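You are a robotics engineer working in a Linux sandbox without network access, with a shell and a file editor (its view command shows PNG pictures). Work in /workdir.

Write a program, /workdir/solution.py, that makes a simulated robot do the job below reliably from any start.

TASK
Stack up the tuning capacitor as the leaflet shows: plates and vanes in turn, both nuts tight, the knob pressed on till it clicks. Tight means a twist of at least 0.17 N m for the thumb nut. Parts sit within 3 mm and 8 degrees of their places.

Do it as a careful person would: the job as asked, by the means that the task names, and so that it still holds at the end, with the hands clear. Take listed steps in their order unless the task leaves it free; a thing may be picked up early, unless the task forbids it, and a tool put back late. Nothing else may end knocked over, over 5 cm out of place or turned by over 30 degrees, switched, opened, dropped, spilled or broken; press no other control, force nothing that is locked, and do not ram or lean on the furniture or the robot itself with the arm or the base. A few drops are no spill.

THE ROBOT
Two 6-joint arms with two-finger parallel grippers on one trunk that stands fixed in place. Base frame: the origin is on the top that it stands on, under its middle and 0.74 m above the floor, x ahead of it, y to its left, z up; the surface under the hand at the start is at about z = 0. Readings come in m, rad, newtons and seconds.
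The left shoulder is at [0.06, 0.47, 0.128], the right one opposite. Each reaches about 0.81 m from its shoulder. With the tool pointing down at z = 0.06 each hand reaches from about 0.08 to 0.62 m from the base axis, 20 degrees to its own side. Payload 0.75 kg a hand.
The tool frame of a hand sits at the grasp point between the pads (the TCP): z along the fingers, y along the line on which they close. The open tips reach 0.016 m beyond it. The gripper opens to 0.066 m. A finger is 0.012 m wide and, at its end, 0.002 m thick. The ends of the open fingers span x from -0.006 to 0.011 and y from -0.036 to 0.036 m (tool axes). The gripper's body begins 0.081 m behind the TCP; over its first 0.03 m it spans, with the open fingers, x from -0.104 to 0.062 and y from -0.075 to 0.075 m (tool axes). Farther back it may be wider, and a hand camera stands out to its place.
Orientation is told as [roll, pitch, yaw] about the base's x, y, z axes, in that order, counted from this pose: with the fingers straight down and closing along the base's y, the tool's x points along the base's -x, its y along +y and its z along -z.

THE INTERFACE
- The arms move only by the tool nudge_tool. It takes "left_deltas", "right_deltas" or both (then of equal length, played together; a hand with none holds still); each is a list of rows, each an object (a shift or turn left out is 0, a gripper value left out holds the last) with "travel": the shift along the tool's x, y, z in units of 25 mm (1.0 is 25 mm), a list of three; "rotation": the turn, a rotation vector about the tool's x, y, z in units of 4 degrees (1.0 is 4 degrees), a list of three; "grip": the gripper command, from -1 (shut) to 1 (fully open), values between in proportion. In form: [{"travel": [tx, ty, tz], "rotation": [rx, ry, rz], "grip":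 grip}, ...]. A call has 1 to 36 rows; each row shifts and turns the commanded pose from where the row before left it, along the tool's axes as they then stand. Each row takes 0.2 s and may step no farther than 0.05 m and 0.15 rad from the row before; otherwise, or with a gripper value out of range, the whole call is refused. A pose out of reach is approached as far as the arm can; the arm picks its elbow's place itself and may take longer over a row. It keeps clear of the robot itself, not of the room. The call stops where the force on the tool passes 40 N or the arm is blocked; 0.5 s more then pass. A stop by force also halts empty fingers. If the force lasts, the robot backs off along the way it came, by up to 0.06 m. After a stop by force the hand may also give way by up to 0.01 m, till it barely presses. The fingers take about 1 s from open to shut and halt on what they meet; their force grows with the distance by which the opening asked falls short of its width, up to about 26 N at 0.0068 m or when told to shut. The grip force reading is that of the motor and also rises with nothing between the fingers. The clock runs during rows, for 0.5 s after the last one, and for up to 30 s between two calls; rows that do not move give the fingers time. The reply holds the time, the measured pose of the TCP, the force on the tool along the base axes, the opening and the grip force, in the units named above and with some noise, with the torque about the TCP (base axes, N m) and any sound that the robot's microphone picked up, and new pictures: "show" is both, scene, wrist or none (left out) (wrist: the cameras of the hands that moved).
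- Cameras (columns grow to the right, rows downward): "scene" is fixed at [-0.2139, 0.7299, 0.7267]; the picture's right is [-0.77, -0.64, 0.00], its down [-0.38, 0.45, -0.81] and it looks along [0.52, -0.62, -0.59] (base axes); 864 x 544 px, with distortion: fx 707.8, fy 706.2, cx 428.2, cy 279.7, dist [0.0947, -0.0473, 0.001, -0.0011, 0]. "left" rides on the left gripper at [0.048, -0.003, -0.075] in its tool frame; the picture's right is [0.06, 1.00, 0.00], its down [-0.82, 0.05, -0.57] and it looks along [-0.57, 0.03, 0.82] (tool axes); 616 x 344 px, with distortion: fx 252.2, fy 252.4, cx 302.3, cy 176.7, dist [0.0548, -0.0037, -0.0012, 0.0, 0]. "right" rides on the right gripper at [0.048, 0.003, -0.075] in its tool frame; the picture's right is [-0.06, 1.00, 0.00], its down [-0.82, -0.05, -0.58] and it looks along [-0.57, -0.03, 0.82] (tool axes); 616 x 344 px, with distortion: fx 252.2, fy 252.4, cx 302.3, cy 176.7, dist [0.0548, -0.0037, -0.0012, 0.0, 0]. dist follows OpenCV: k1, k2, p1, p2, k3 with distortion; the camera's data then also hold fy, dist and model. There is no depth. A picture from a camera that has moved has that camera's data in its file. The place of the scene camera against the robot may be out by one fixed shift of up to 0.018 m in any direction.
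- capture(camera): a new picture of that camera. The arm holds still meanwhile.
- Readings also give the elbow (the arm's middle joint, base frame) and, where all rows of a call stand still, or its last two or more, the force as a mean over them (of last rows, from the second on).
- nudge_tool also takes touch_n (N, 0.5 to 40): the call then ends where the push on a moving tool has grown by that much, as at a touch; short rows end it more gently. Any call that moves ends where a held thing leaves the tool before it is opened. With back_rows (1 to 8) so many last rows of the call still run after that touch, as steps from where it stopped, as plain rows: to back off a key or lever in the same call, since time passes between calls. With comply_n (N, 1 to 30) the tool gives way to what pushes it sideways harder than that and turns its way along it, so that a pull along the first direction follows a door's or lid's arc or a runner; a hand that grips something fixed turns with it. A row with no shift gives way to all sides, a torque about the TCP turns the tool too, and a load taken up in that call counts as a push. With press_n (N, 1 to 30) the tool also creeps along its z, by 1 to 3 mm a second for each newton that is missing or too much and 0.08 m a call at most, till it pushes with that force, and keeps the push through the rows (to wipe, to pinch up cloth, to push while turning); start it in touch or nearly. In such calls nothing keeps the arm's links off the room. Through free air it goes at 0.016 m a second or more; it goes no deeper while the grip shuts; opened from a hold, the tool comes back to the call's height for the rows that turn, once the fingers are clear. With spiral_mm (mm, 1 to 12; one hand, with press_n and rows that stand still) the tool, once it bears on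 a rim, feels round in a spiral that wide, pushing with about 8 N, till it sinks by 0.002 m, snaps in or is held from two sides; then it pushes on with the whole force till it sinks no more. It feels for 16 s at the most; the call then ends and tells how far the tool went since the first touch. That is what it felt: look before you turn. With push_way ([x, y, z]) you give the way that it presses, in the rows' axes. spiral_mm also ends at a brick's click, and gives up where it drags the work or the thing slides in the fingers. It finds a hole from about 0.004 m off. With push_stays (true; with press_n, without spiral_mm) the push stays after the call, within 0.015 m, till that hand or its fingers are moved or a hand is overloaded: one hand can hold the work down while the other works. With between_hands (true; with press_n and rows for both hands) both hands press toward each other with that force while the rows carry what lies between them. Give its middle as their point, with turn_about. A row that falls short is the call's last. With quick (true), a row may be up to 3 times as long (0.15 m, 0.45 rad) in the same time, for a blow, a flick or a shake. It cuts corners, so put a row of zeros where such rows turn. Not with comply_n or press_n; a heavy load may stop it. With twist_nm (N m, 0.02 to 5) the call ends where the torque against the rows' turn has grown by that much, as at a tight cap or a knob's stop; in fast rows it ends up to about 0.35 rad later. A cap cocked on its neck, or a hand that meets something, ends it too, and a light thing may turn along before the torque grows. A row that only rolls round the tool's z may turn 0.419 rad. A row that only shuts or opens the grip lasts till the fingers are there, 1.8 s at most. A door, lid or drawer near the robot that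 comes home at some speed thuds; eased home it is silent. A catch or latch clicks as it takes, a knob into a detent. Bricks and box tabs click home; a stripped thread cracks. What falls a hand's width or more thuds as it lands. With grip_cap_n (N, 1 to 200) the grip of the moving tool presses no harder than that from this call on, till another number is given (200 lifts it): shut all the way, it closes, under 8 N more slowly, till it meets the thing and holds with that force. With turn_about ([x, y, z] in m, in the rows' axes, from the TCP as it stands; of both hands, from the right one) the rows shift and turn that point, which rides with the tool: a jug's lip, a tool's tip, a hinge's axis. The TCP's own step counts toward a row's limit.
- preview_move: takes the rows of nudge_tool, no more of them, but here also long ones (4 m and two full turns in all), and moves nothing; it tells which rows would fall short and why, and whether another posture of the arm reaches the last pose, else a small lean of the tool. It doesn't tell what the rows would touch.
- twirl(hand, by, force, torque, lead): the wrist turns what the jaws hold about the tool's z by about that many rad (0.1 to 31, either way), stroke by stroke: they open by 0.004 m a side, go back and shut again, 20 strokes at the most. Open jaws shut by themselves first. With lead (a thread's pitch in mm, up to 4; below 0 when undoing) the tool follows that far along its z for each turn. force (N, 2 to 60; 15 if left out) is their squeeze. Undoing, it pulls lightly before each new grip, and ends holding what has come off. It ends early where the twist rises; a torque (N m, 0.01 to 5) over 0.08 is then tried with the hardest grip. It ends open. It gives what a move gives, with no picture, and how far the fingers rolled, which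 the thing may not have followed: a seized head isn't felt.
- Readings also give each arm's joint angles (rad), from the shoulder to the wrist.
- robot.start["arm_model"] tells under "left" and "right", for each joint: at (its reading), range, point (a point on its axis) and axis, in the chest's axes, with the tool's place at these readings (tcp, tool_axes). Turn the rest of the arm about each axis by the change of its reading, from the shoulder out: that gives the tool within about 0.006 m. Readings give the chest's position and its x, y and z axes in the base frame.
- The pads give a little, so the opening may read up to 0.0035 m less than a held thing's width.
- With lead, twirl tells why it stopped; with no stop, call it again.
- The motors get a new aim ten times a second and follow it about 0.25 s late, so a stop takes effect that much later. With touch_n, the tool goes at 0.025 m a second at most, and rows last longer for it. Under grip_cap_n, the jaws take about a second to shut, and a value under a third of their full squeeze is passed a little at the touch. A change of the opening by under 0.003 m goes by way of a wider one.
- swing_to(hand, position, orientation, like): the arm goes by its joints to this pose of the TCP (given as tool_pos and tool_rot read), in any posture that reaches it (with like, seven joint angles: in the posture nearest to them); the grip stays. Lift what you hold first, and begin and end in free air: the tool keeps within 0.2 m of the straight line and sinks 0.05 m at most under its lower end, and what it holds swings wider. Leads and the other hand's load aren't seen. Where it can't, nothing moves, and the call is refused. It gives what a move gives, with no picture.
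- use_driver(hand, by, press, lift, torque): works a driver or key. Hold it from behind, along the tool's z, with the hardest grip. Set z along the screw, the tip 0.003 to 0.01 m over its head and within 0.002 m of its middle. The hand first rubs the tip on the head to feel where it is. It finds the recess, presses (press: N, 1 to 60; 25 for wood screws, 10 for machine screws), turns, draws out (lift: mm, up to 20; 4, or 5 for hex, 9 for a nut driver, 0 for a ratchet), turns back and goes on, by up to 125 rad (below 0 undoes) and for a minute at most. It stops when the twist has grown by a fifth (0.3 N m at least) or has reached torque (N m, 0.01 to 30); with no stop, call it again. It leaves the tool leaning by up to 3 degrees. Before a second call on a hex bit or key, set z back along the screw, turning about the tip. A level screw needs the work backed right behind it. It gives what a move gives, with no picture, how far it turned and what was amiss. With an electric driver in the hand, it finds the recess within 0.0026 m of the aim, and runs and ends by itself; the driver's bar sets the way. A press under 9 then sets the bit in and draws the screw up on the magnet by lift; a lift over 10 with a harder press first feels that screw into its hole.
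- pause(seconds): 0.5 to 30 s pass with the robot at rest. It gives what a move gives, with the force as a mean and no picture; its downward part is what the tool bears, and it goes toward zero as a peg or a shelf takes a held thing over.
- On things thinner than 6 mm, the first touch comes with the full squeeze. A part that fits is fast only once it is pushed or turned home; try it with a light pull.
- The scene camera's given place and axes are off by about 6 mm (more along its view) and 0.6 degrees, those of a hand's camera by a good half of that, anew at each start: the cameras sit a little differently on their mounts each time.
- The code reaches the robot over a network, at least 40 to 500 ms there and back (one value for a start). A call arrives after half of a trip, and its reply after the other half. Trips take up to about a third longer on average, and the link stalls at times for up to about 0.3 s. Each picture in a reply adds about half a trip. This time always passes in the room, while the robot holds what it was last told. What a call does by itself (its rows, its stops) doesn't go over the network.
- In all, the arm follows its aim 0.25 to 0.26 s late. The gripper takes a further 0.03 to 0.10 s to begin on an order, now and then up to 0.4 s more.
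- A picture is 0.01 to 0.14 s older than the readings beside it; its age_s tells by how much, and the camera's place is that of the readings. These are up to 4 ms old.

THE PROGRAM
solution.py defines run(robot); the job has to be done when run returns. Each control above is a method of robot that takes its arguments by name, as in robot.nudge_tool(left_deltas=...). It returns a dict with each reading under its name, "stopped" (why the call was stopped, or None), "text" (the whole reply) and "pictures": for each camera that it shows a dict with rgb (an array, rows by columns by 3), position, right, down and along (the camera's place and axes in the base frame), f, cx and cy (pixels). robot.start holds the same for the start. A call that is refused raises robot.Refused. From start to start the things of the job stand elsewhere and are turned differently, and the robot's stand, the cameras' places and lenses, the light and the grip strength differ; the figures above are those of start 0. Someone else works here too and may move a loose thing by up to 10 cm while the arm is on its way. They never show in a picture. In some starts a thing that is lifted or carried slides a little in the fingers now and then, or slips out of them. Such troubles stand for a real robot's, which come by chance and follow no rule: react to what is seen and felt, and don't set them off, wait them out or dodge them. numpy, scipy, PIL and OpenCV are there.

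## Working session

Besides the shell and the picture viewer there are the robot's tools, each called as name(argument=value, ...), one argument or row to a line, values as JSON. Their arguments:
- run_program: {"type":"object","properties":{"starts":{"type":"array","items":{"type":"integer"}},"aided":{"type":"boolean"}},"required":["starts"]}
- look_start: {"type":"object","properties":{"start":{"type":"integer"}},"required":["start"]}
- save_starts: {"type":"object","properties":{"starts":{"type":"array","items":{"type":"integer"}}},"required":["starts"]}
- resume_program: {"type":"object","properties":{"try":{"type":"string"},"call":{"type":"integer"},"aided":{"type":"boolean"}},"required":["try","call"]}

Start 0 reads:
t: 0.0
left_tool_pos: [0.3961, 0.4721, 0.2828]
left_tool_rot: [0.0, 0.019, 0.002]
left_force: [-0.3, -0.1, -0.8]
left_wrist_torque: [-0.03, 0.01, 0.01]
left_grip_width: 0.0659
left_grasp_force: 0.0
left_joint angles: [-0.007, -0.049, 0.0, 1.447, 0.0, 1.765, -0.005]
left_elbow: [0.1056, 0.4725, 0.4321]
right_tool_pos: [0.3925, -0.3959, 0.2895]
right_tool_rot: [-0.005, 0.019, 0.002]
right_force: [0.3, -0.8, -0.4]
right_wrist_torque: [0.0, -0.04, -0.02]
right_grip_width: 0.0662
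right_grasp_force: 0.0
right_joint angles: [0.22, -0.03, 0.0, 1.4, -0.002, 1.791, 0.218]
right_elbow: [0.1085, -0.46, 0.4305]
chest position: [0.0, 0.0, 0.1281]
chest axes: [[1.0, 0.0, 0.0], [0.0, 1.0, 0.0], [0.0, 0.0, 1.0]]
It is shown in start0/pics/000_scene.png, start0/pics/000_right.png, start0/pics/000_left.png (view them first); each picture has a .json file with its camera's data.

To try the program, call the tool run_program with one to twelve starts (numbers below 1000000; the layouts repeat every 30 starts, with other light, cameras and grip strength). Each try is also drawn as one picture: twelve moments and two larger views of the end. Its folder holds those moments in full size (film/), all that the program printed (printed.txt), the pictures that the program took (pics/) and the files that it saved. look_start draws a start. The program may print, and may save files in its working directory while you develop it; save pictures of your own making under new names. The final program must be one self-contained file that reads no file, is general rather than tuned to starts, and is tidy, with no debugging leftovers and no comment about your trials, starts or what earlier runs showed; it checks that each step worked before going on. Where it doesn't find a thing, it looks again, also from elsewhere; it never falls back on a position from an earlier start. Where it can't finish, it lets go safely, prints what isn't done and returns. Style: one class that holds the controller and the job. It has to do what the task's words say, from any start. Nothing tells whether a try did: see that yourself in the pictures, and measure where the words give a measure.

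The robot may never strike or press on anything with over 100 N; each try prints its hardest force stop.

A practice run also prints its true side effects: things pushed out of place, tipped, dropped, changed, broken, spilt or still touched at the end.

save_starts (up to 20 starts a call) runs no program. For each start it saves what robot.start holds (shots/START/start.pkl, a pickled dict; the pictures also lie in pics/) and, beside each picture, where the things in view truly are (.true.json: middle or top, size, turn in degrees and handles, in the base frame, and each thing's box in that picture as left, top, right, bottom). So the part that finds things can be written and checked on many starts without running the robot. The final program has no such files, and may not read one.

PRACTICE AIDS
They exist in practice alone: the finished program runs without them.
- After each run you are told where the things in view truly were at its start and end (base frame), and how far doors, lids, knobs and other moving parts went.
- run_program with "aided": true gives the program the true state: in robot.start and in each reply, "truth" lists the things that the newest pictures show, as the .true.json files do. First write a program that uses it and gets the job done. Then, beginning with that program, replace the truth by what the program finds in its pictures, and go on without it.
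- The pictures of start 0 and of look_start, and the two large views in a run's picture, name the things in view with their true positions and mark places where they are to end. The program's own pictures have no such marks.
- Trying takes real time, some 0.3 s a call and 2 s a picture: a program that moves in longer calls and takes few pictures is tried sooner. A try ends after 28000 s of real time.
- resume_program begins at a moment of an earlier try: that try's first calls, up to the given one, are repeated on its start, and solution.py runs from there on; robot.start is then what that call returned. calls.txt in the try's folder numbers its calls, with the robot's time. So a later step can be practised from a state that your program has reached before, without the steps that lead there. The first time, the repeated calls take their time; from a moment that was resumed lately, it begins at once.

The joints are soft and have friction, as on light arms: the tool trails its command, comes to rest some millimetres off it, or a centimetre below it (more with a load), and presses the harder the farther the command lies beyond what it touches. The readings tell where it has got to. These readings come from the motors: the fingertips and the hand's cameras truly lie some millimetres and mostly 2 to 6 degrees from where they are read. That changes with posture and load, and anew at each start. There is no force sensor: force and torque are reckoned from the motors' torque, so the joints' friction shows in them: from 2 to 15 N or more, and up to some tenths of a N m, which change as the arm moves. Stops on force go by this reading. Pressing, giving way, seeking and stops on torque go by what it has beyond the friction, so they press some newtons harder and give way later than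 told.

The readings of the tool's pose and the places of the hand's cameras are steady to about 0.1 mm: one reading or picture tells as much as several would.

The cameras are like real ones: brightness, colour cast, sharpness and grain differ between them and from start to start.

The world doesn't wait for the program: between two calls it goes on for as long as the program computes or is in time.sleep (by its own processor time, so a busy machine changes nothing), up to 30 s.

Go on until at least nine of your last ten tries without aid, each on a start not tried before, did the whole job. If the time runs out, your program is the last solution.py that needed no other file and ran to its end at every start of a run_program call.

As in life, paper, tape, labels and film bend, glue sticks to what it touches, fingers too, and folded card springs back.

```bash
cd /workdir; ls -laR . | head -50; cat start0/pics/*.json; nproc; free -g; python3 -V
```

```text
.:
total 16
drwxr-xr-x  4 agent agent 4096 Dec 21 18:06 .
drwxr-xr-x 22 root  root  4096 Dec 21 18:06 ..
drwxr-xr-x  2 agent agent 4096 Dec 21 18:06 pics
drwxr-xr-x  3 agent agent 4096 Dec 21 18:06 start0

./pics:
total 8
drwxr-xr-x 2 agent agent 4096 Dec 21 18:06 .
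drwxr-xr-x 4 agent agent 4096 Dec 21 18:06 ..

./start0:
total 12
drwxr-xr-x 3 agent agent 4096 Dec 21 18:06 .
drwxr-xr-x 4 agent agent 4096 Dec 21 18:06 ..
drwxr-xr-x 2 agent agent 4096 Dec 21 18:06 pics

./start0/pics:
total 1124
drwxr-xr-x 2 agent agent   4096 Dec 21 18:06 .
drwxr-xr-x 3 agent agent   4096 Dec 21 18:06 ..
-rw-r--r-- 1 agent agent    272 Jan  1  1970 000_left.json
-rw-r--r-- 1 agent agent 245517 Jan  1  1970 000_left.png
-rw-r--r-- 1 agent agent    276 Jan  1  1970 000_right.json
-rw-r--r-- 1 agent agent 243385 Jan  1  1970 000_right.png
-rw-r--r-- 1 agent agent    273 Jan  1  1970 000_scene.json
-rw-r--r-- 1 agent agent 637625 Jan  1  1970 000_scene.png
{"position": [0.3497, 0.4686, 0.3587], "right": [-0.0626, 0.998, 0.0003], "down": [0.828, 0.0518, 0.5584], "along": [0.5572, 0.0352, -0.8296], "f": 252.2, "cx": 302.3, "cy": 176.7, "fy": 252.4, "dist": [0.0548, -0.0037, -0.0012, 0.0, 0], "model": "radial", "age_s": 0.031}{"position": [0.3453, -0.3934, 0.3654], "right": [0.0579, 0.9983, -0.007], "down": [0.8275, -0.0441, 0.5598], "along": [0.5585, -0.0382, -0.8286], "f": 252.2, "cx": 302.3, "cy": 176.7, "fy": 252.4, "dist": [0.0548, -0.0037, -0.0012, 0.0, 0], "model": "radial", "age_s": 0.021}{"position": [-0.2139, 0.7299, 0.7267], "right": [-0.767, -0.6416, 0.0], "down": [-0.38, 0.4543, -0.8057], "along": [0.517, -0.618, -0.5923], "f": 707.8, "cx": 428.2, "cy": 279.7, "fy": 706.2, "dist": [0.0947, -0.0473, 0.001, -0.0011, 0], "model": "radial", "age_s": 0.035}2
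               total        used        free      shared  buff/cache   available
Mem:               3           0           3           0           0           3
Swap:              0           0           0
Python 3.13.15
```

View /workdir/start0/pics/000_scene.png

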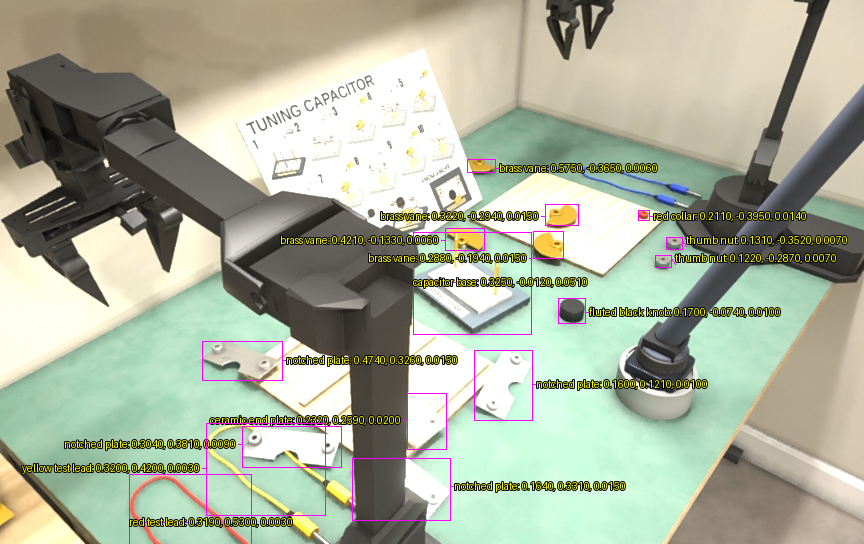

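View /workdir/start0/pics/000_right.png

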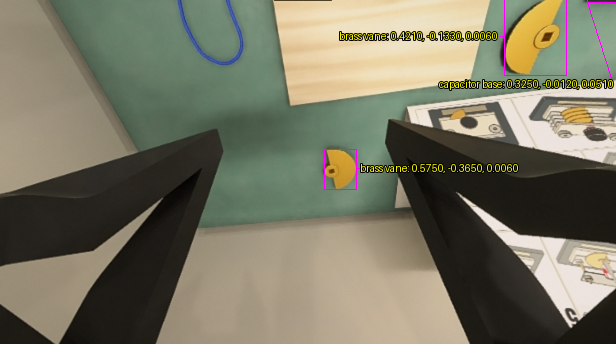

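View /workdir/start0/pics/000_left.png

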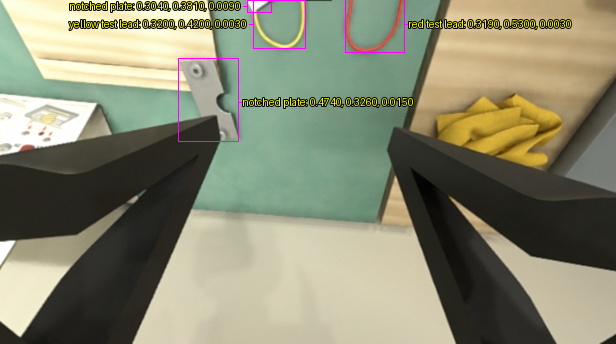

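save_starts(
  starts=[0,1,2,3,4,5,6,7,8,9,10,11,12,13,14,15,16,17,18,19],
)

```text
shots/0: start.pkl, pics/000_scene.true.json, pics/000_right.true.json, pics/000_left.true.json
shots/1: start.pkl, pics/000_scene.true.json, pics/000_right.true.json, pics/000_left.true.json
shots/2: start.pkl, pics/000_scene.true.json, pics/000_right.true.json, pics/000_left.true.json
shots/3: start.pkl, pics/000_scene.true.json, pics/000_right.true.json, pics/000_left.true.json
shots/4: start.pkl, pics/000_scene.true.json, pics/000_right.true.json, pics/000_left.true.json
shots/5: start.pkl, pics/000_scene.true.json, pics/000_right.true.json, pics/000_left.true.json
shots/6: start.pkl, pics/000_scene.true.json, pics/000_right.true.json, pics/000_left.true.json
shots/7: start.pkl, pics/000_scene.true.json, pics/000_right.true.json, pics/000_left.true.json
shots/8: start.pkl, pics/000_scene.true.json, pics/000_right.true.json, pics/000_left.true.json
shots/9: start.pkl, pics/000_scene.true.json, pics/000_right.true.json, pics/000_left.true.json
shots/10: start.pkl, pics/000_scene.true.json, pics/000_right.true.json, pics/000_left.true.json
shots/11: start.pkl, pics/000_scene.true.json, pics/000_right.true.json, pics/000_left.true.json
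shots/12: start.pkl, pics/000_scene.true.json, pics/000_right.true.json, pics/000_left.true.json
shots/13: start.pkl, pics/000_scene.true.json, pics/000_right.true.json, pics/000_left.true.json
shots/14: start.pkl, pics/000_scene.true.json, pics/000_right.true.json, pics/000_left.true.json
shots/15: start.pkl, pics/000_scene.true.json, pics/000_right.true.json, pics/000_left.true.json
shots/16: start.pkl, pics/000_scene.true.json, pics/000_right.true.json, pics/000_left.true.json
shots/17: start.pkl, pics/000_scene.true.json, pics/000_right.true.json, pics/000_left.true.json
shots/18: start.pkl, pics/000_scene.true.json, pics/000_right.true.json, pics/000_left.true.json
shots/19: start.pkl, pics/000_scene.true.json, pics/000_right.true.json, pics/000_left.true.json
```

```bash
cd /workdir; ls -R shots | head -30; cat shots/0/pics/*scene.true.json; pip list 2>/dev/null
```

```text
shots:
0
1
10
11
12
13
14
15
16
17
18
19
2
3
4
5
6
7
8
9

shots/0:
pics
start.pkl

shots/0/pics:
000_left.json
000_left.png
000_left.true.json
{"time_s": 0.0, "things": [{"name": "capacitor base", "centre": [0.325, -0.012, 0.051], "size": [0.16, 0.124, 0.102], "yaw": 169.0, "tilt": 0, "foot_top_z": [0.0, 0.102], "box": [413, 232, 531, 334]}, {"name": "notched plate", "centre": [0.164, 0.331, 0.015], "size": [0.116, 0.045, 0.012], "yaw": -177.0, "tilt": 10, "foot_top_z": [-0.002, 0.032], "box": [352, 458, 450, 520]}, {"name": "notched plate", "centre": [0.304, 0.381, 0.009], "size": [0.116, 0.045, 0.012], "yaw": -151.0, "tilt": 5, "foot_top_z": [-0.001, 0.02], "box": [242, 426, 341, 467]}, {"name": "notched plate", "centre": [0.16, 0.121, 0.01], "size": [0.116, 0.045, 0.012], "yaw": -74.0, "tilt": 15, "foot_top_z": [-0.002, 0.021], "box": [474, 350, 532, 420]}, {"name": "notched plate", "centre":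 [0.474, 0.326, 0.015], "size": [0.116, 0.045, 0.012], "yaw": -173.0, "tilt": 10, "foot_top_z": [-0.001, 0.031], "box": [202, 341, 282, 380]}, {"name": "ceramic end plate", "centre": [0.232, 0.259, 0.02], "size": [0.12, 0.054, 0.008], "yaw": 175.0, "tilt": 0, "foot_top_z": [0.016, 0.024], "box": [407, 393, 446, 449]}, {"name": "brass vane", "centre": [0.421, -0.133, 0.006], "size": [0.052, 0.08, 0.012], "yaw": -94.0, "tilt": 0, "foot_top_z": [0.0, 0.012], "box": [445, 228, 484, 250]}, {"name": "brass vane", "centre": [0.575, -0.365, 0.006], "size": [0.052, 0.08, 0.012], "yaw": 97.0, "tilt": 0, "foot_top_z": [0.0, 0.012], "box": [467, 159, 495, 172]}, {"name": "brass vane", "centre": [0.288, -0.194, 0.015], "size": [0.052, 0.08, 0.012], "yaw": 48.0, "tilt": 0, "foot_top_z": [0.009, 0.021], "box": [533, 231, 563, 258]}, {"name": "brass vane", "centre": [0.322, -0.294, 0.015], "size": [0.052, 0.08, 0.012], "yaw": -175.0, "tilt": 0, "foot_top_z": [0.009, 0.021], "box": [545, 204, 578, 225]}, {"name": "red collar", "centre": [0.211, -0.395, 0.014], "size": [0.018, 0.018, 0.01], "yaw": -127.0, "tilt": 0, "foot_top_z": [0.009, 0.019], "box": [638, 210, 649, 220]}, {"name": "thumb nut", "centre": [0.122, -0.287, 0.007], "size": [0.025, 0.025, 0.013], "yaw": -174.0, "tilt": 0, "foot_top_z": [0.0, 0.013], "box": [655, 255, 671, 267]}, {"name": "thumb nut", "centre": [0.131, -0.352, 0.007], "size": [0.025, 0.025, 0.013], "yaw": 58.0, "tilt": 0, "foot_top_z": [0.0, 0.013], "box": [666, 237, 682, 249]}, {"name": "fluted black knob", "centre": [0.17, -0.074, 0.01], "size": [0.038, 0.038, 0.02], "yaw": 18.0, "tilt": 0, "foot_top_z": [0.0, 0.02], "box": [558, 298, 585, 323]}, {"name": "yellow test lead", "centre": [0.32, 0.42, 0.003], "corners": [[0.23, 0.447, 0.007], [0.23, 0.393, 0.007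], [0.387, 0.399, 0.002], [0.394, 0.44, 0.002]], "top_z": 0.007, "box": [206, 423, 325, 515]}, {"name": "red test lead", "centre": [0.319, 0.53, 0.003], "corners": [[0.23, 0.557, 0.007], [0.23, 0.503, 0.007], [0.393, 0.51, 0.002], [0.39, 0.547, 0.002]], "top_z": 0.007, "box": [129, 474, 251, 565]}]}
```

```bash
cd /workdir; python3 -c "
import pickle,json
s=pickle.load(open('shots/0/start.pkl','rb'))
for k,v in s.items():
    if k=='pictures':
        for c,p in v.items(): print(c,{a:(b.shape if a=='rgb' else b) for a,b in p.items()})
    else: print(k,repr(v))
import cv2,scipy,numpy
print(cv2.__version__,scipy.__version__,numpy.__version__)
"; ls shots/0/pics; python3 -c "import torch" ; python3 -c "import sklearn"; python3 -c "import numba"; python3 -c "import matplotlib"; which gcc g++ cc
```

```text
stopped None
text 't: 0.0\nleft_tool_pos: [0.3961, 0.4721, 0.2828]\nleft_tool_rot: [0.0, 0.019, 0.002]\nleft_force: [-0.3, -0.1, -0.8]\nleft_wrist_torque: [-0.03, 0.01, 0.01]\nleft_grip_width: 0.0659\nleft_grasp_force: 0.0\nleft_joint angles: [-0.007, -0.049, 0.0, 1.447, 0.0, 1.765, -0.005]\nleft_elbow: [0.1056, 0.4725, 0.4321]\nright_tool_pos: [0.3925, -0.3959, 0.2895]\nright_tool_rot: [-0.005, 0.019, 0.002]\nright_force: [0.3, -0.8, -0.4]\nright_wrist_torque: [0.0, -0.04, -0.02]\nright_grip_width: 0.0662\nright_grasp_force: 0.0\nright_joint angles: [0.22, -0.03, 0.0, 1.4, -0.002, 1.791, 0.218]\nright_elbow: [0.1085, -0.46, 0.4305]\nchest position: [0.0, 0.0, 0.1281]\nchest axes: [[1.0, 0.0, 0.0], [0.0, 1.0, 0.0], [0.0, 0.0, 1.0]]'
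t 0.0
left_tool_pos [0.3961, 0.4721, 0.2828]
left_tool_rot [0.0, 0.019, 0.002]
left_force [-0.3, -0.1, -0.8]
left_wrist_torque [-0.03, 0.01, 0.01]
left_grip_width 0.0659
left_grasp_force 0.0
left_joint angles [-0.007, -0.049, 0.0, 1.447, 0.0, 1.765, -0.005]
left_elbow [0.1056, 0.4725, 0.4321]
right_tool_pos [0.3925, -0.3959, 0.2895]
right_tool_rot [-0.005, 0.019, 0.002]
right_force [0.3, -0.8, -0.4]
right_wrist_torque [0.0, -0.04, -0.02]
right_grip_width 0.0662
right_grasp_force 0.0
right_joint angles [0.22, -0.03, 0.0, 1.4, -0.002, 1.791, 0.218]
right_elbow [0.1085, -0.46, 0.4305]
chest position [0.0, 0.0, 0.1281]
chest axes [[1.0, 0.0, 0.0], [0.0, 1.0, 0.0], [0.0, 0.0, 1.0]]
scene {'position': array([-0.2139,  0.7299,  0.7267]), 'right': array([-0.767 , -0.6416,  0.    ]), 'down': array([-0.38  ,  0.4543, -0.8057]), 'along': array([ 0.517 , -0.618 , -0.5923]), 'f': 707.8, 'cx': 428.2, 'cy': 279.7, 'fy': 706.2, 'dist': array([ 0.0947, -0.0473,  0.001 , -0.0011,  0.    ]), 'model': 'radial', 'age_s': 0.035, 'rgb': (544, 864, 3)}
right {'position': array([ 0.3453, -0.3934,  0.3654]), 'right': array([ 0.0579,  0.9983, -0.007 ]), 'down': array([ 0.8275, -0.0441,  0.5598]), 'along': array([ 0.5585, -0.0382, -0.8286]), 'f': 252.2, 'cx': 302.3, 'cy': 176.7, 'fy': 252.4, 'dist': array([ 0.0548, -0.0037, -0.0012,  0.    ,  0.    ]), 'model': 'radial', 'age_s': 0.021, 'rgb': (344, 616, 3)}
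left {'position': array([0.3497, 0.4686, 0.3587]), 'right': array([-6.26e-02,  9.98e-01,  3.00e-04]), 'down': array([0.828 , 0.0518, 0.5584]), 'along': array([ 0.5572,  0.0352, -0.8296]), 'f': 252.2, 'cx': 302.3, 'cy': 176.7, 'fy': 252.4, 'dist': array([ 0.0548, -0.0037, -0.0012,  0.    ,  0.    ]), 'model': 'radial', 'age_s': 0.031, 'rgb': (344, 616, 3)}
arm_model {'left': {'at': [-0.00628, -0.04922, 0.0, 1.44618, 0.0007, 1.76523, -0.00524], 'range': [[-3.05433, 3.05433], [-1.81514, 1.22173], [0.0, 0.0], [0.03491, 3.10669], [-3.05433, 3.05433], [-1.8326, 2.19911], [-3.05433, 3.05433]], 'point': [[0.06, 0.47, -0.048], [0.06, 0.47, 0.0], [0.06, 0.47, 0.0], [0.1047, 0.4703, 0.3026], [0.3017, 0.4715, 0.3372], [0.4002, 0.4722, 0.3545], [0.398, 0.4721, 0.2498]], 'axis': [[0.0, 0.0, -1.0], [-0.0063, 1.0, 0.0], [0.0, 0.0, 0.0], [-0.0063, 1.0, 0.0], [-0.9849, -0.0062, -0.173], [-0.0062, 1.0, -0.0007], [0.0206, 0.0008, 0.9998]], 'slides': [False, False, False, False, False, False, False], 'tcp': [0.3962, 0.472, 0.1548], 'tool_axes': [[-0.9998, -0.0018, 0.0198], [-0.0018, 1.0, -0.0008], [-0.0198, -0.0008, -0.9998]]}, 'right': {'at': [0.21974, -0.03002, 0.0, 1.40028, -0.00087, 1.79123, 0.21782], 'range': [[-3.05433, 3.05433], [-1.81514, 1.22173], [0.0, 0.0], [0.03491, 3.10669], [-3.05433, 3.05433], [-1.8326, 2.19911], [-3.05433, 3.05433]], 'point': [[0.06, -0.47, -0.048], [0.06, -0.47, 0.0], [0.06, -0.47, 0.0], [0.1093, -0.459, 0.3017], [0.3006, -0.4163, 0.3415], [0.3962, -0.3949, 0.3615], [0.3942, -0.3954, 0.2567]], 'axis': [[0.0, 0.0, 1.0], [-0.218, 0.9759, 0.0], [0.0, 0.0, 0.0], [-0.218, 0.9759, 0.0], [0.9564, 0.2137, 0.1992], [-0.2179, 0.976, -0.0009], [-0.0192, -0.0052, -0.9998]], 'slides': [False, False, False, False, False, False, False], 'tcp': [0.3925, -0.3959, 0.1617], 'tool_axes':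 [[-0.9998, -0.0009, 0.0185], [-0.001, 1.0, -0.0052], [-0.0184, -0.0052, -0.9998]]}}
4.12.0 1.16.1 2.3.5
000_left.json
000_left.png
000_left.true.json
000_right.json
000_right.png
000_right.true.json
000_scene.json
000_scene.png
000_scene.true.jsonTraceback (most recent call last):
  File "<string>", line 1, in <module>
    import torch
ModuleNotFoundError: No module named 'torch'
Traceback (most recent call last):
  File "<string>", line 1, in <module>
    import sklearn
ModuleNotFoundError: No module named 'sklearn'
Traceback (most recent call last):
  File "<string>", line 1, in <module>
    import numba
ModuleNotFoundError: No module named 'numba'
Traceback (most recent call last):
  File "<string>", line 1, in <module>
    import matplotlib
ModuleNotFoundError: No module named 'matplotlib'
which: no gcc in (/usr/local/sbin:/usr/local/bin:/usr/sbin:/usr/bin:/sbin:/bin)
which: no g++ in (/usr/local/sbin:/usr/local/bin:/usr/sbin:/usr/bin:/sbin:/bin)
which: no cc in (/usr/local/sbin:/usr/local/bin:/usr/sbin:/usr/bin:/sbin:/bin)
```

save_starts(
  starts=[20,21,22,23,24,25,26,27,28,29],
)

```text
shots/20: start.pkl, pics/000_scene.true.json, pics/000_right.true.json, pics/000_left.true.json
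shots/21: start.pkl, pics/000_scene.true.json, pics/000_right.true.json, pics/000_left.true.json
shots/22: start.pkl, pics/000_scene.true.json, pics/000_right.true.json, pics/000_left.true.json
shots/23: start.pkl, pics/000_scene.true.json, pics/000_right.true.json, pics/000_left.true.json
shots/24: start.pkl, pics/000_scene.true.json, pics/000_right.true.json, pics/000_left.true.json
shots/25: start.pkl, pics/000_scene.true.json, pics/000_right.true.json, pics/000_left.true.json
shots/26: start.pkl, pics/000_scene.true.json, pics/000_right.true.json, pics/000_left.true.json
shots/27: start.pkl, pics/000_scene.true.json, pics/000_right.true.json, pics/000_left.true.json
shots/28: start.pkl, pics/000_scene.true.json, pics/000_right.true.json, pics/000_left.true.json
shots/29: start.pkl, pics/000_scene.true.json, pics/000_right.true.json, pics/000_left.true.json
```

View /workdir/shots/0/pics/000_scene.png

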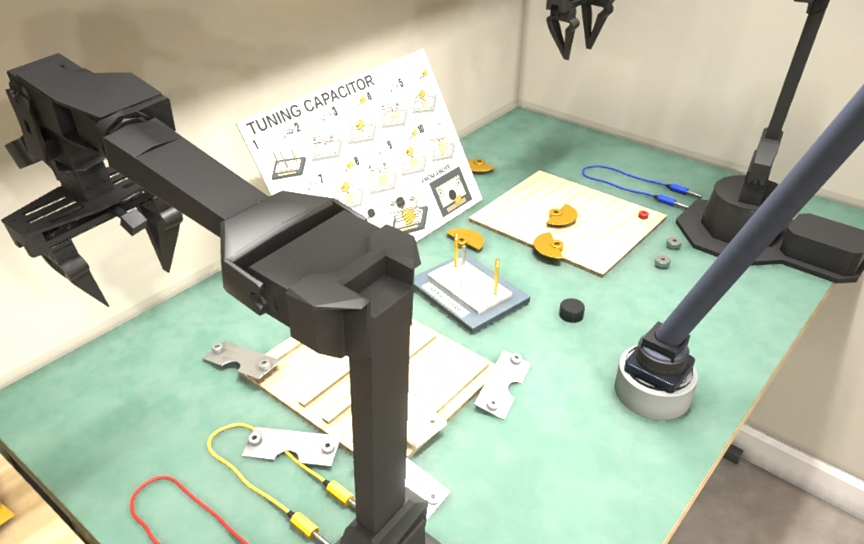

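```bash
cd /workdir; mkdir -p tmp; cat > mont.py <<'E'
import sys,cv2,numpy as np
def mont(files,out,cols=2,scale=1.0,labels=None):
    ims=[cv2.imread(f) if isinstance(f,str) else f for f in files]
    ims=[cv2.resize(i,None,fx=scale,fy=scale,interpolation=cv2.INTER_AREA if scale<1 else cv2.INTER_CUBIC) for i in ims]
    h=max(i.shape[0] for i in ims);w=max(i.shape[1] for i in ims)
    rows=(len(ims)+cols-1)//cols
    M=np.zeros((rows*h,cols*w,3),np.uint8)
    for k,i in enumerate(ims):
        i=i.copy()
        lab=labels[k] if labels else (files[k][-28:] if isinstance(files[k],str) else str(k))
        cv2.putText(i,lab,(4,14),0,0.45,(0,0,255),1)
        M[k//cols*h:k//cols*h+i.shape[0],k%cols*w:k%cols*w+i.shape[1]]=i
    cv2.imwrite(out,M)
if __name__=='__main__':
    mont(sys.argv[4:],sys.argv[1],int(sys.argv[2]),float(sys.argv[3]))
E
python3 mont.py tmp/m1.png 2 1 shots/{1,2,3,4,5,6}/pics/000_scene.png
python3 - <<'E'
import json,glob
for s in range(30):
    T={}
    for c in ['scene','left','right']:
        for t in json.load(open(f'shots/{s}/pics/000_{c}.true.json'))['things']:
            T[(t['name'],tuple(t['centre']))]=t
    print('---',s)
    print(' | '.join(f"{t['name'][:9]} {t['centre']} y{t.get('yaw')} t{t.get('tilt')}" for k,t in sorted(T.items()) if 'lead' not in t['name']))
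    if s>=7: break
E
```

```text
--- 0
brass van [0.288, -0.194, 0.015] y48.0 t0 | brass van [0.322, -0.294, 0.015] y-175.0 t0 | brass van [0.421, -0.133, 0.006] y-94.0 t0 | brass van [0.575, -0.365, 0.006] y97.0 t0 | capacitor [0.325, -0.012, 0.051] y169.0 t0 | ceramic e [0.232, 0.259, 0.02] y175.0 t0 | fluted bl [0.17, -0.074, 0.01] y18.0 t0 | notched p [0.16, 0.121, 0.01] y-74.0 t15 | notched p [0.164, 0.331, 0.015] y-177.0 t10 | notched p [0.304, 0.381, 0.009] y-151.0 t5 | notched p [0.474, 0.326, 0.015] y-173.0 t10 | red colla [0.211, -0.395, 0.014] y-127.0 t0 | thumb nut [0.122, -0.287, 0.007] y-174.0 t0 | thumb nut [0.131, -0.352, 0.007] y58.0 t0
--- 1
brass van [0.2, -0.259, 0.015] y-100.0 t0 | brass van [0.227, -0.041, 0.006] y1.0 t0 | brass van [0.418, 0.021, 0.006] y-179.0 t0 | brass van [0.452, -0.323, 0.015] y159.0 t0 | capacitor [0.311, 0.092, 0.051] y89.0 t0 | ceramic e [0.459, 0.475, 0.004] y168.0 t0 | fluted bl [0.325, -0.159, 0.019] y-142.0 t0 | notched p [0.125, 0.07, 0.006] y92.0 t0 | notched p [0.148, -0.071, 0.006] y-105.0 t0 | notched p [0.202, 0.371, 0.02] y62.0 t8 | notched p [0.319, 0.446, 0.019] y128.0 t14 | red colla [0.416, -0.054, 0.005] y93.0 t0 | thumb nut [0.115, -0.36, 0.007] y115.0 t0 | thumb nut [0.294, -0.031, 0.007] y-57.0 t0 | vane boar [0.318, -0.234, 0.005] y-88.0 t0
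--- 2
brass van [0.195, -0.042, 0.006] y77.0 t0 | brass van [0.32, -0.386, 0.016] y97.0 t24 | brass van [0.373, -0.148, 0.015] y-1.0 t0 | brass van [0.405, -0.377, 0.015] y-4.0 t0 | capacitor [0.378, 0.002, 0.051] y-164.0 t0 | ceramic e [0.296, 0.216, 0.02] y12.0 t0 | fluted bl [0.154, -0.306, 0.01] y-81.0 t0 | notched p [0.167, 0.362, 0.006] y-93.0 t0 | notched p [0.279, 0.121, 0.006] y1.0 t0 | notched p [0.337, 0.329, 0.02] y-88.0 t0 | notched p [0.43, 0.383, 0.019] y134.0 t5 | plate boa [0.343, 0.289, 0.008] y-86.0 t0 | red colla [0.347, -0.231, 0.014] y176.0 t0 | thumb nut [0.149, 0.116, 0.007] y-134.0 t0 | thumb nut [0.509, -0.258, 0.008] y-61.0 t20 | vane boar [0.36, -0.267, 0.005] y-90.0 t0
--- 3
brass van [0.293, -0.094, 0.015] y87.0 t0 | brass van [0.295, -0.305, 0.015] y-31.0 t0 | brass van [0.412, -0.293, 0.015] y93.0 t0 | brass van [0.412, -0.149, 0.015] y-90.0 t0 | capacitor [0.288, 0.038, 0.051] y-7.0 t0 | ceramic e [0.431, 0.007, 0.004] y-86.0 t0 | fluted bl [0.232, -0.192, 0.019] y84.0 t0 | leaflet [0.591, 0.029, 0.133] y-89.0 t0 | notched p [0.137, 0.285, 0.006] y102.0 t0 | notched p [0.181, 0.169, 0.009] y-165.0 t8 | notched p [0.388, 0.222, 0.021] y-31.0 t6 | notched p [0.459, 0.388, 0.017] y-170.0 t12 | red colla [0.147, 0.006, 0.005] y27.0 t0 | thumb nut [0.114, -0.15, 0.007] y15.0 t0 | thumb nut [0.201, -0.338, 0.011] y53.0 t44 | vane boar [0.32, -0.21, 0.005] y-90.0 t0
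--- 4
brass van [0.19, 0.065, 0.006] y-153.0 t0 | brass van [0.216, -0.15, 0.009] y163.0 t25 | brass van [0.4, -0.287, 0.015] y-144.0 t0 | brass van [0.465, -0.143, 0.015] y172.0 t0 | capacitor [0.337, -0.013, 0.051] y-93.0 t0 | ceramic e [0.457, 0.025, 0.004] y-94.0 t0 | fluted bl [0.303, -0.286, 0.019] y127.0 t0 | notched p [0.294, 0.271, 0.022] y0.0 t0 | notched p [0.309, 0.451, 0.013] y111.0 t10 | notched p [0.416, 0.175, 0.018] y-52.0 t6 | notched p [0.518, 0.392, 0.01] y85.0 t13 | plate boa [0.365, 0.272, 0.008] y-90.0 t0 | red colla [0.334, -0.19, 0.014] y-76.0 t0 | thumb nut [0.375, -0.17, 0.016] y49.0 t0 | thumb nut [0.551, -0.302, 0.007] y-144.0 t0 | vane boar [0.37, -0.26, 0.005] y-90.0 t0
--- 5
brass van [0.117, -0.241, 0.006] y-53.0 t0 | brass van [0.404, -0.064, 0.006] y157.0 t2 | brass van [0.412, -0.311, 0.015] y151.0 t0 | brass van [0.52, -0.252, 0.006] y1.0 t0 | capacitor [0.367, 0.095, 0.051] y-93.0 t0 | ceramic e [0.367, 0.267, 0.02] y-1.0 t0 | fluted bl [0.244, -0.037, 0.01] y-84.0 t0 | leaflet [0.581, 0.066, 0.133] y-91.0 t0 | notched p [0.149, -0.021, 0.006] y-130.0 t0 | notched p [0.164, 0.13, 0.006] y-110.0 t0 | notched p [0.189, 0.373, 0.02] y65.0 t8 | notched p [0.442, 0.375, 0.016] y44.0 t12 | red colla [0.381, -0.229, 0.014] y-166.0 t0 | thumb nut [0.13, -0.167, 0.007] y179.0 t0 | thumb nut [0.254, 0.102, 0.007] y146.0 t0 | vane boar [0.32, -0.21, 0.005] y-90.0 t0
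--- 6
brass van [0.154, -0.195, 0.006] y65.0 t0 | brass van [0.258, 0.022, 0.006] y-11.0 t0 | brass van [0.296, -0.217, 0.015] y87.0 t0 | brass van [0.411, -0.103, 0.006] y-87.0 t0 | capacitor [0.39, 0.029, 0.051] y-99.0 t0 | ceramic e [0.449, 0.195, 0.02] y0.0 t0 | fluted bl [0.209, -0.078, 0.01] y36.0 t0 | notched p [0.179, 0.166, 0.006] y-116.0 t0 | notched p [0.286, 0.457, 0.012] y-17.0 t21 | notched p [0.395, 0.31, 0.02] y121.0 t0 | notched p [0.51, 0.392, 0.017] y58.0 t12 | red colla [0.145, 0.063, 0.005] y-156.0 t0 | thumb nut [0.411, -0.372, 0.016] y-46.0 t0 | thumb nut [0.588, -0.257, 0.007] y155.0 t0 | vane boar [0.37, -0.26, 0.005] y-90.0 t0
--- 7
brass van [0.156, -0.284, 0.006] y113.0 t0 | brass van [0.346, -0.349, 0.015] y-61.0 t0 | brass van [0.471, -0.043, 0.006] y0.0 t0 | brass van [0.574, -0.377, 0.006] y-104.0 t0 | capacitor [0.344, -0.108, 0.051] y3.0 t0 | ceramic e [0.364, 0.091, 0.02] y-18.0 t0 | fluted bl [0.376, -0.233, 0.017] y-9.0 t25 | notched p [0.173, 0.005, 0.006] y-56.0 t0 | notched p [0.194, 0.192, 0.014] y-180.0 t9 | notched p [0.223, 0.314, 0.015] y-50.0 t10 | notched p [0.527, 0.235, 0.013] y-111.0 t12 | red colla [0.18, -0.101, 0.005] y-14.0 t0 | thumb nut [0.371, -0.608, 0.007] y40.0 t180 | thumb nut [0.441, -0.229, 0.008] y129.0 t21
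```

View /workdir/tmp/m1.png

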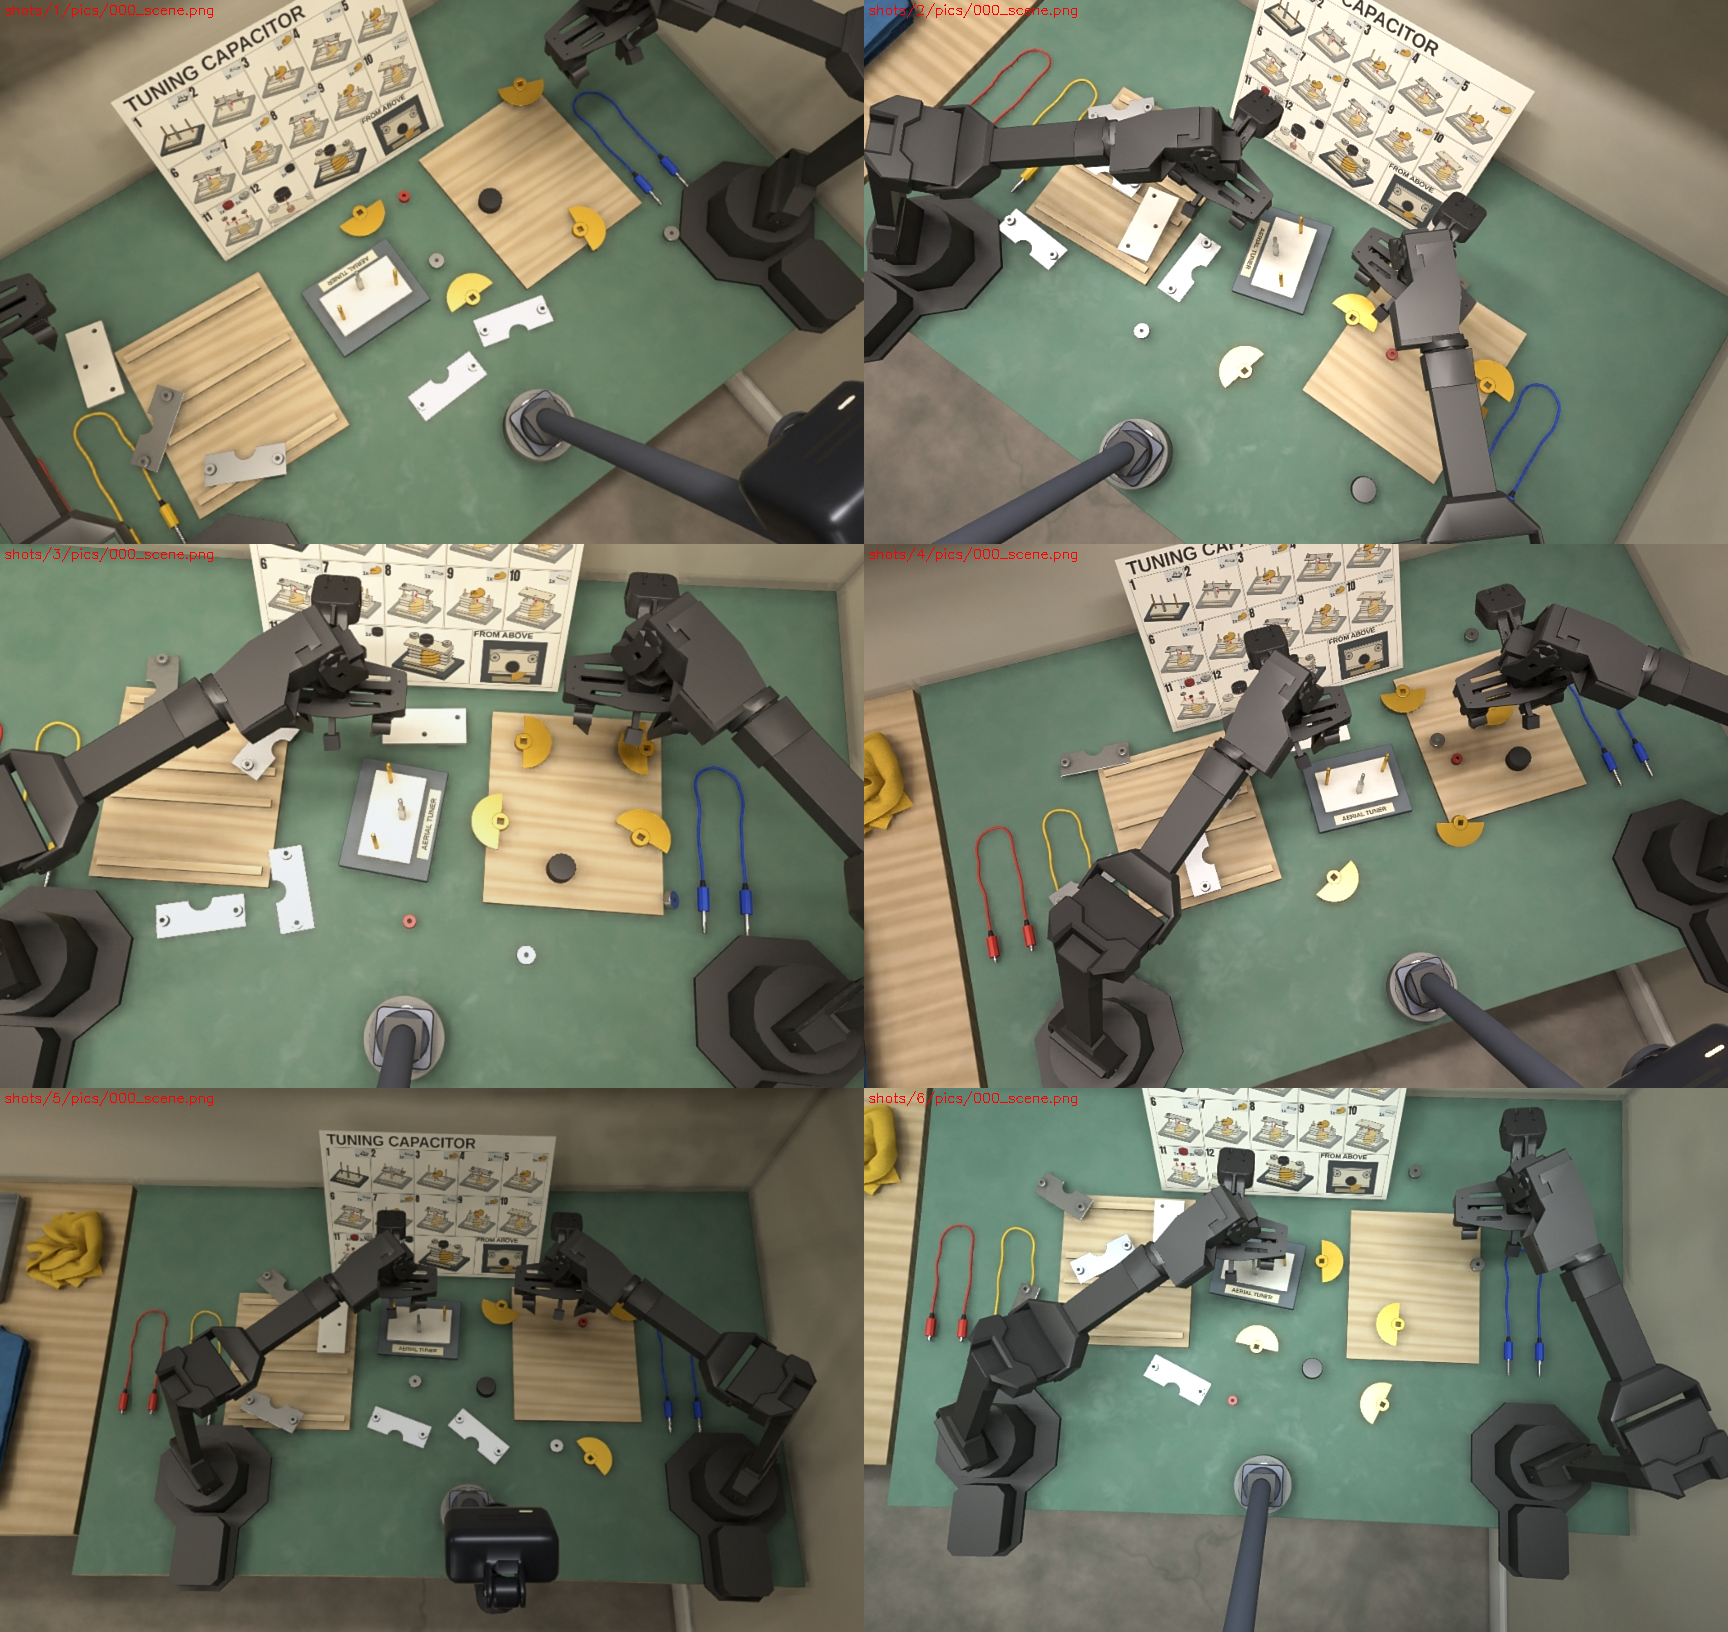

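```bash
cd /workdir; python3 mont.py tmp/m2.png 3 0.72 shots/{7,8,9,10,11,12,13,14,15,16,17,18}/pics/000_scene.png;python3 mont.py tmp/m3.png 3 0.72 shots/{19,20,21,22,23,24,25,26,27,28,29}/pics/000_scene.png
python3 - <<'E'
import json,glob,pickle
import numpy as np
from collections import defaultdict
D=defaultdict(list)
for s in range(30):
    T={}
    for c in ['scene','left','right']:
        for t in json.load(open(f'shots/{s}/pics/000_{c}.true.json'))['things']:
            T[(t['name'],tuple(t['centre']))]=t
    for k,t in T.items(): D[t['name']].append((s,t))
    st=pickle.load(open(f'shots/{s}/start.pkl','rb'))
    p=st['pictures']['scene']
    b=[t for t in T.values() if t['name']=='capacitor base']
    print(s,p['position'],round(p['f']),'L',st['left_tool_pos'],'R',st['right_tool_pos'],st['chest position'], 'base',b[0]['centre'] if b else None,b[0]['yaw'] if b else None)
for n,L in D.items():
    c=np.array([t['centre'] for s,t in L])
    print(n,len(L),c.min(0),c.max(0),set(tuple(t.get('size',[])) for s,t in L),sorted([(t.get('tilt',0),s) for s,t in L if t.get('tilt',0)>=15]))
E
```

```text
0 [-0.2139  0.7299  0.7267] 708 L [0.3961, 0.4721, 0.2828] R [0.3925, -0.3959, 0.2895] [0.0, 0.0, 0.1281] base [0.325, -0.012, 0.051] 169.0
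1 [-0.0053  0.209   1.12  ] 734 L [0.3961, 0.469, 0.2915] R [0.3096, -0.2814, 0.2983] [0.0001, -0.0002, 0.1279] base [0.311, 0.092, 0.051] 89.0
2 [ 0.1167 -0.1968  1.0549] 660 L [0.343, 0.0793, 0.2156] R [0.368, -0.1963, 0.2171] [0.0, 0.0, 0.1281] base [0.378, 0.002, 0.051] -164.0
3 [ 0.0172 -0.0247  0.9988] 734 L [0.3376, 0.1, 0.2154] R [0.3548, -0.2192, 0.2172] [-0.0, 0.0, 0.1281] base [0.288, 0.038, 0.051] -7.0
4 [-0.0126  0.2011  1.1068] 688 L [0.335, 0.1112, 0.2575] R [0.3027, -0.1807, 0.2554] [0.0001, -0.0, 0.128] base [0.337, -0.013, 0.051] -93.0
5 [-0.1794  0.0532  1.3816] 734 L [0.3236, 0.1404, 0.2164] R [0.3234, -0.1389, 0.2168] [0.0, -0.0, 0.128] base [0.367, 0.095, 0.051] -93.0
6 [ 0.0872 -0.0516  1.0993] 600 L [0.3483, 0.051, 0.2152] R [0.3845, -0.3258, 0.267] [0.0001, -0.0001, 0.1278] base [0.39, 0.029, 0.051] -99.0
7 [-0.0661  0.0364  1.1352] 669 L [0.3942, 0.4722, 0.2017] R [0.2964, -0.3358, 0.3419] [0.0, -0.0001, 0.1281] base [0.344, -0.108, 0.051] 3.0
8 [0.0282 0.0041 1.1066] 705 L [0.3311, 0.1205, 0.2155] R [0.3184, -0.151, 0.2172] [0.0001, 0.0002, 0.1279] base [0.356, 0.027, 0.051] 28.0
9 [-0.0503 -0.1381  1.0898] 677 L [0.3944, 0.4719, 0.2021] R [0.2589, -0.3292, 0.3387] [-0.0, 0.0001, 0.1278] base [0.182, -0.044, 0.051] 89.0
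10 [0.071  0.096  1.1373] 637 L [0.3957, 0.4689, 0.2502] R [0.3597, -0.4334, 0.2571] [-0.0001, -0.0, 0.1279] base [0.358, -0.115, 0.051] 151.0
11 [0.0617 0.0634 1.1732] 688 L [0.3505, 0.0368, 0.214] R [0.2844, -0.2104, 0.2813] [-0.0, 0.0, 0.1281] base [0.349, -0.072, 0.051] -97.0
12 [0.0018 0.0061 1.088 ] 734 L [0.3739, 0.1857, 0.215] R [0.3278, -0.1279, 0.2149] [0.0, -0.0001, 0.1279] base [0.298, 0.062, 0.051] -91.0
13 [-0.0805 -0.0441  1.0849] 486 L [0.2874, 0.0269, 0.263] R [0.3498, -0.2282, 0.25] [-0.0, 0.0, 0.128] base [0.35, 0.005, 0.051] -90.0
14 [0.0449 0.062  1.1199] 624 L [0.3457, 0.0692, 0.2155] R [0.3062, -0.1766, 0.2771] [-0.0, 0.0, 0.1279] base [0.359, -0.009, 0.051] -90.0
15 [-0.13   -0.4777  0.8939] 734 L [0.3394, 0.0936, 0.2144] R [0.3224, -0.2668, 0.285] [0.0001, 0.0001, 0.128] base [0.35, 0.005, 0.051] -90.0
16 [0.0064 0.1848 1.1345] 487 L [0.282, 0.0607, 0.2656] R [0.3818, -0.2862, 0.2176] [0.0, -0.0, 0.128] base [0.391, 0.051, 0.051] 83.0
17 [-0.2413 -0.5592  1.1657] 734 L [0.35, 0.0423, 0.215] R [0.3379, -0.2449, 0.2177] [0.0001, -0.0001, 0.1282] base [0.297, -0.013, 0.051] 92.0
18 [-0.0708 -0.0168  1.0821] 670 L [0.3466, 0.0615, 0.2148] R [0.2954, -0.2966, 0.3009] [0.0, 0.0, 0.1279] base [0.417, -0.019, 0.051] -32.0
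19 [0.0012 0.1074 1.1165] 562 L [0.2879, 0.0011, 0.2136] R [0.4221, -0.4097, 0.2367] [0.0001, 0.0002, 0.1279] base [0.305, -0.047, 0.051] -92.0
20 [0.0143 0.0964 1.062 ] 714 L [0.3222, 0.1454, 0.2167] R [0.2667, -0.108, 0.2717] [0.0, 0.0001, 0.128] base [0.213, 0.059, 0.051] 30.0
21 [-0.1277  0.6032  0.7143] 601 L [0.3465, 0.0628, 0.2149] R [0.3117, -0.2791, 0.2737] [0.0001, 0.0, 0.1279] base [0.373, 0.009, 0.051] -117.0
22 [-0.1116  0.0969  1.061 ] 734 L [0.2865, 0.0195, 0.2136] R [0.311, -0.279, 0.2764] [0.0, -0.0001, 0.1278] base [0.29, -0.031, 0.051] -93.0
23 [-0.1971 -0.1129  1.405 ] 734 L [0.3396, 0.0963, 0.2545] R [0.4171, -0.3272, 0.2173] [0.0001, 0.0, 0.1279] base [0.333, 0.07, 0.051] 178.0
24 [-0.1197  0.1519  1.4205] 734 L [0.3483, 0.0503, 0.2152] R [0.3021, -0.29, 0.3179] [-0.0001, 0.0001, 0.1279] base [0.36, 0.082, 0.051] 38.0
25 [0.0559 0.1912 1.1382] 571 L [0.3954, 0.4689, 0.2461] R [0.2759, -0.3591, 0.2528] [-0.0001, 0.0002, 0.128] base [0.28, -0.04, 0.051] 169.0
26 [-1.4610e-01  4.0000e-04  1.1534e+00] 734 L [0.395, 0.4699, 0.2313] R [0.3537, -0.3928, 0.2385] [-0.0001, 0.0002, 0.128] base [0.141, -0.083, 0.051] 86.0
27 [-0.1244  0.5187  0.8416] 560 L [0.3966, 0.4722, 0.2948] R [0.3327, -0.3544, 0.3015] [-0.0, -0.0, 0.1281] base [0.222, -0.074, 0.051] 1.0
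28 [-0.1404 -0.1628  1.078 ] 734 L [0.287, 0.0132, 0.2151] R [0.2988, -0.3548, 0.2974] [0.0001, -0.0, 0.128] base [0.335, -0.047, 0.051] -10.0
29 [-0.1651 -0.0021  1.4025] 734 L [0.3248, 0.1384, 0.2165] R [0.3628, -0.2055, 0.2172] [0.0, 0.0002, 0.128] base [0.149, 0.034, 0.051] 73.0
capacitor base 30 [ 0.141 -0.115  0.051] [0.417 0.095 0.051] {(0.16, 0.124, 0.102)} []
notched plate 120 [ 0.121 -0.115  0.006] [0.527 0.491 0.022] {(0.116, 0.045, 0.012)} [(15, 0), (15, 13), (15, 16), (15, 17), (15, 22), (17, 18), (19, 15), (21, 6), (21, 12), (21, 29), (24, 22), (24, 27)]
ceramic end plate 30 [ 0.132 -0.095  0.004] [0.478 0.475 0.02 ] {(0.12, 0.054, 0.008)} []
brass vane 120 [ 0.048 -0.488  0.006] [0.645 0.124 0.016] {(0.052, 0.08, 0.012)} [(21, 13), (23, 26), (24, 2), (25, 4), (25, 18), (26, 22), (26, 25), (28, 21), (31, 11)]
red collar 30 [ 0.092 -0.494  0.005] [0.508 0.112 0.014] {(0.018, 0.018, 0.01)} [(42, 24), (44, 18), (90, 28), (180, 14)]
thumb nut 60 [ 0.089 -0.608  0.007] [0.598 0.116 0.016] {(0.025, 0.025, 0.013)} [(19, 28), (20, 2), (21, 7), (44, 3), (45, 29), (47, 18), (48, 20), (50, 23), (90, 11), (180, 7)]
fluted black knob 30 [ 0.113 -0.495  0.01 ] [0.617 0.014 0.019] {(0.038, 0.038, 0.02)} [(17, 10), (17, 14), (18, 13), (25, 7), (25, 22), (26, 21)]
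yellow test lead 5 [0.319 0.371 0.003] [0.369 0.52  0.005] {()} []
red test lead 6 [0.269 0.48  0.003] [0.369 0.58  0.003] {()} []
vane board 27 [ 0.27  -0.38   0.005] [ 0.374 -0.202  0.005] {(0.24, 0.28, 0.009)} []
plate board 14 [0.3   0.222 0.008] [0.37  0.32  0.008] {(0.24, 0.28, 0.016)} []
leaflet 3 [0.581 0.029 0.133] [0.591 0.111 0.133] {(0.42, 0.193, 0.265)} []
blue test lead 4 [ 0.319 -0.51   0.003] [ 0.369 -0.41   0.003] {()} []
blue plug 1 [ 0.246 -0.433  0.007] [ 0.246 -0.433  0.007] {(0.014, 0.014, 0.072)} [(90, 13)]
```

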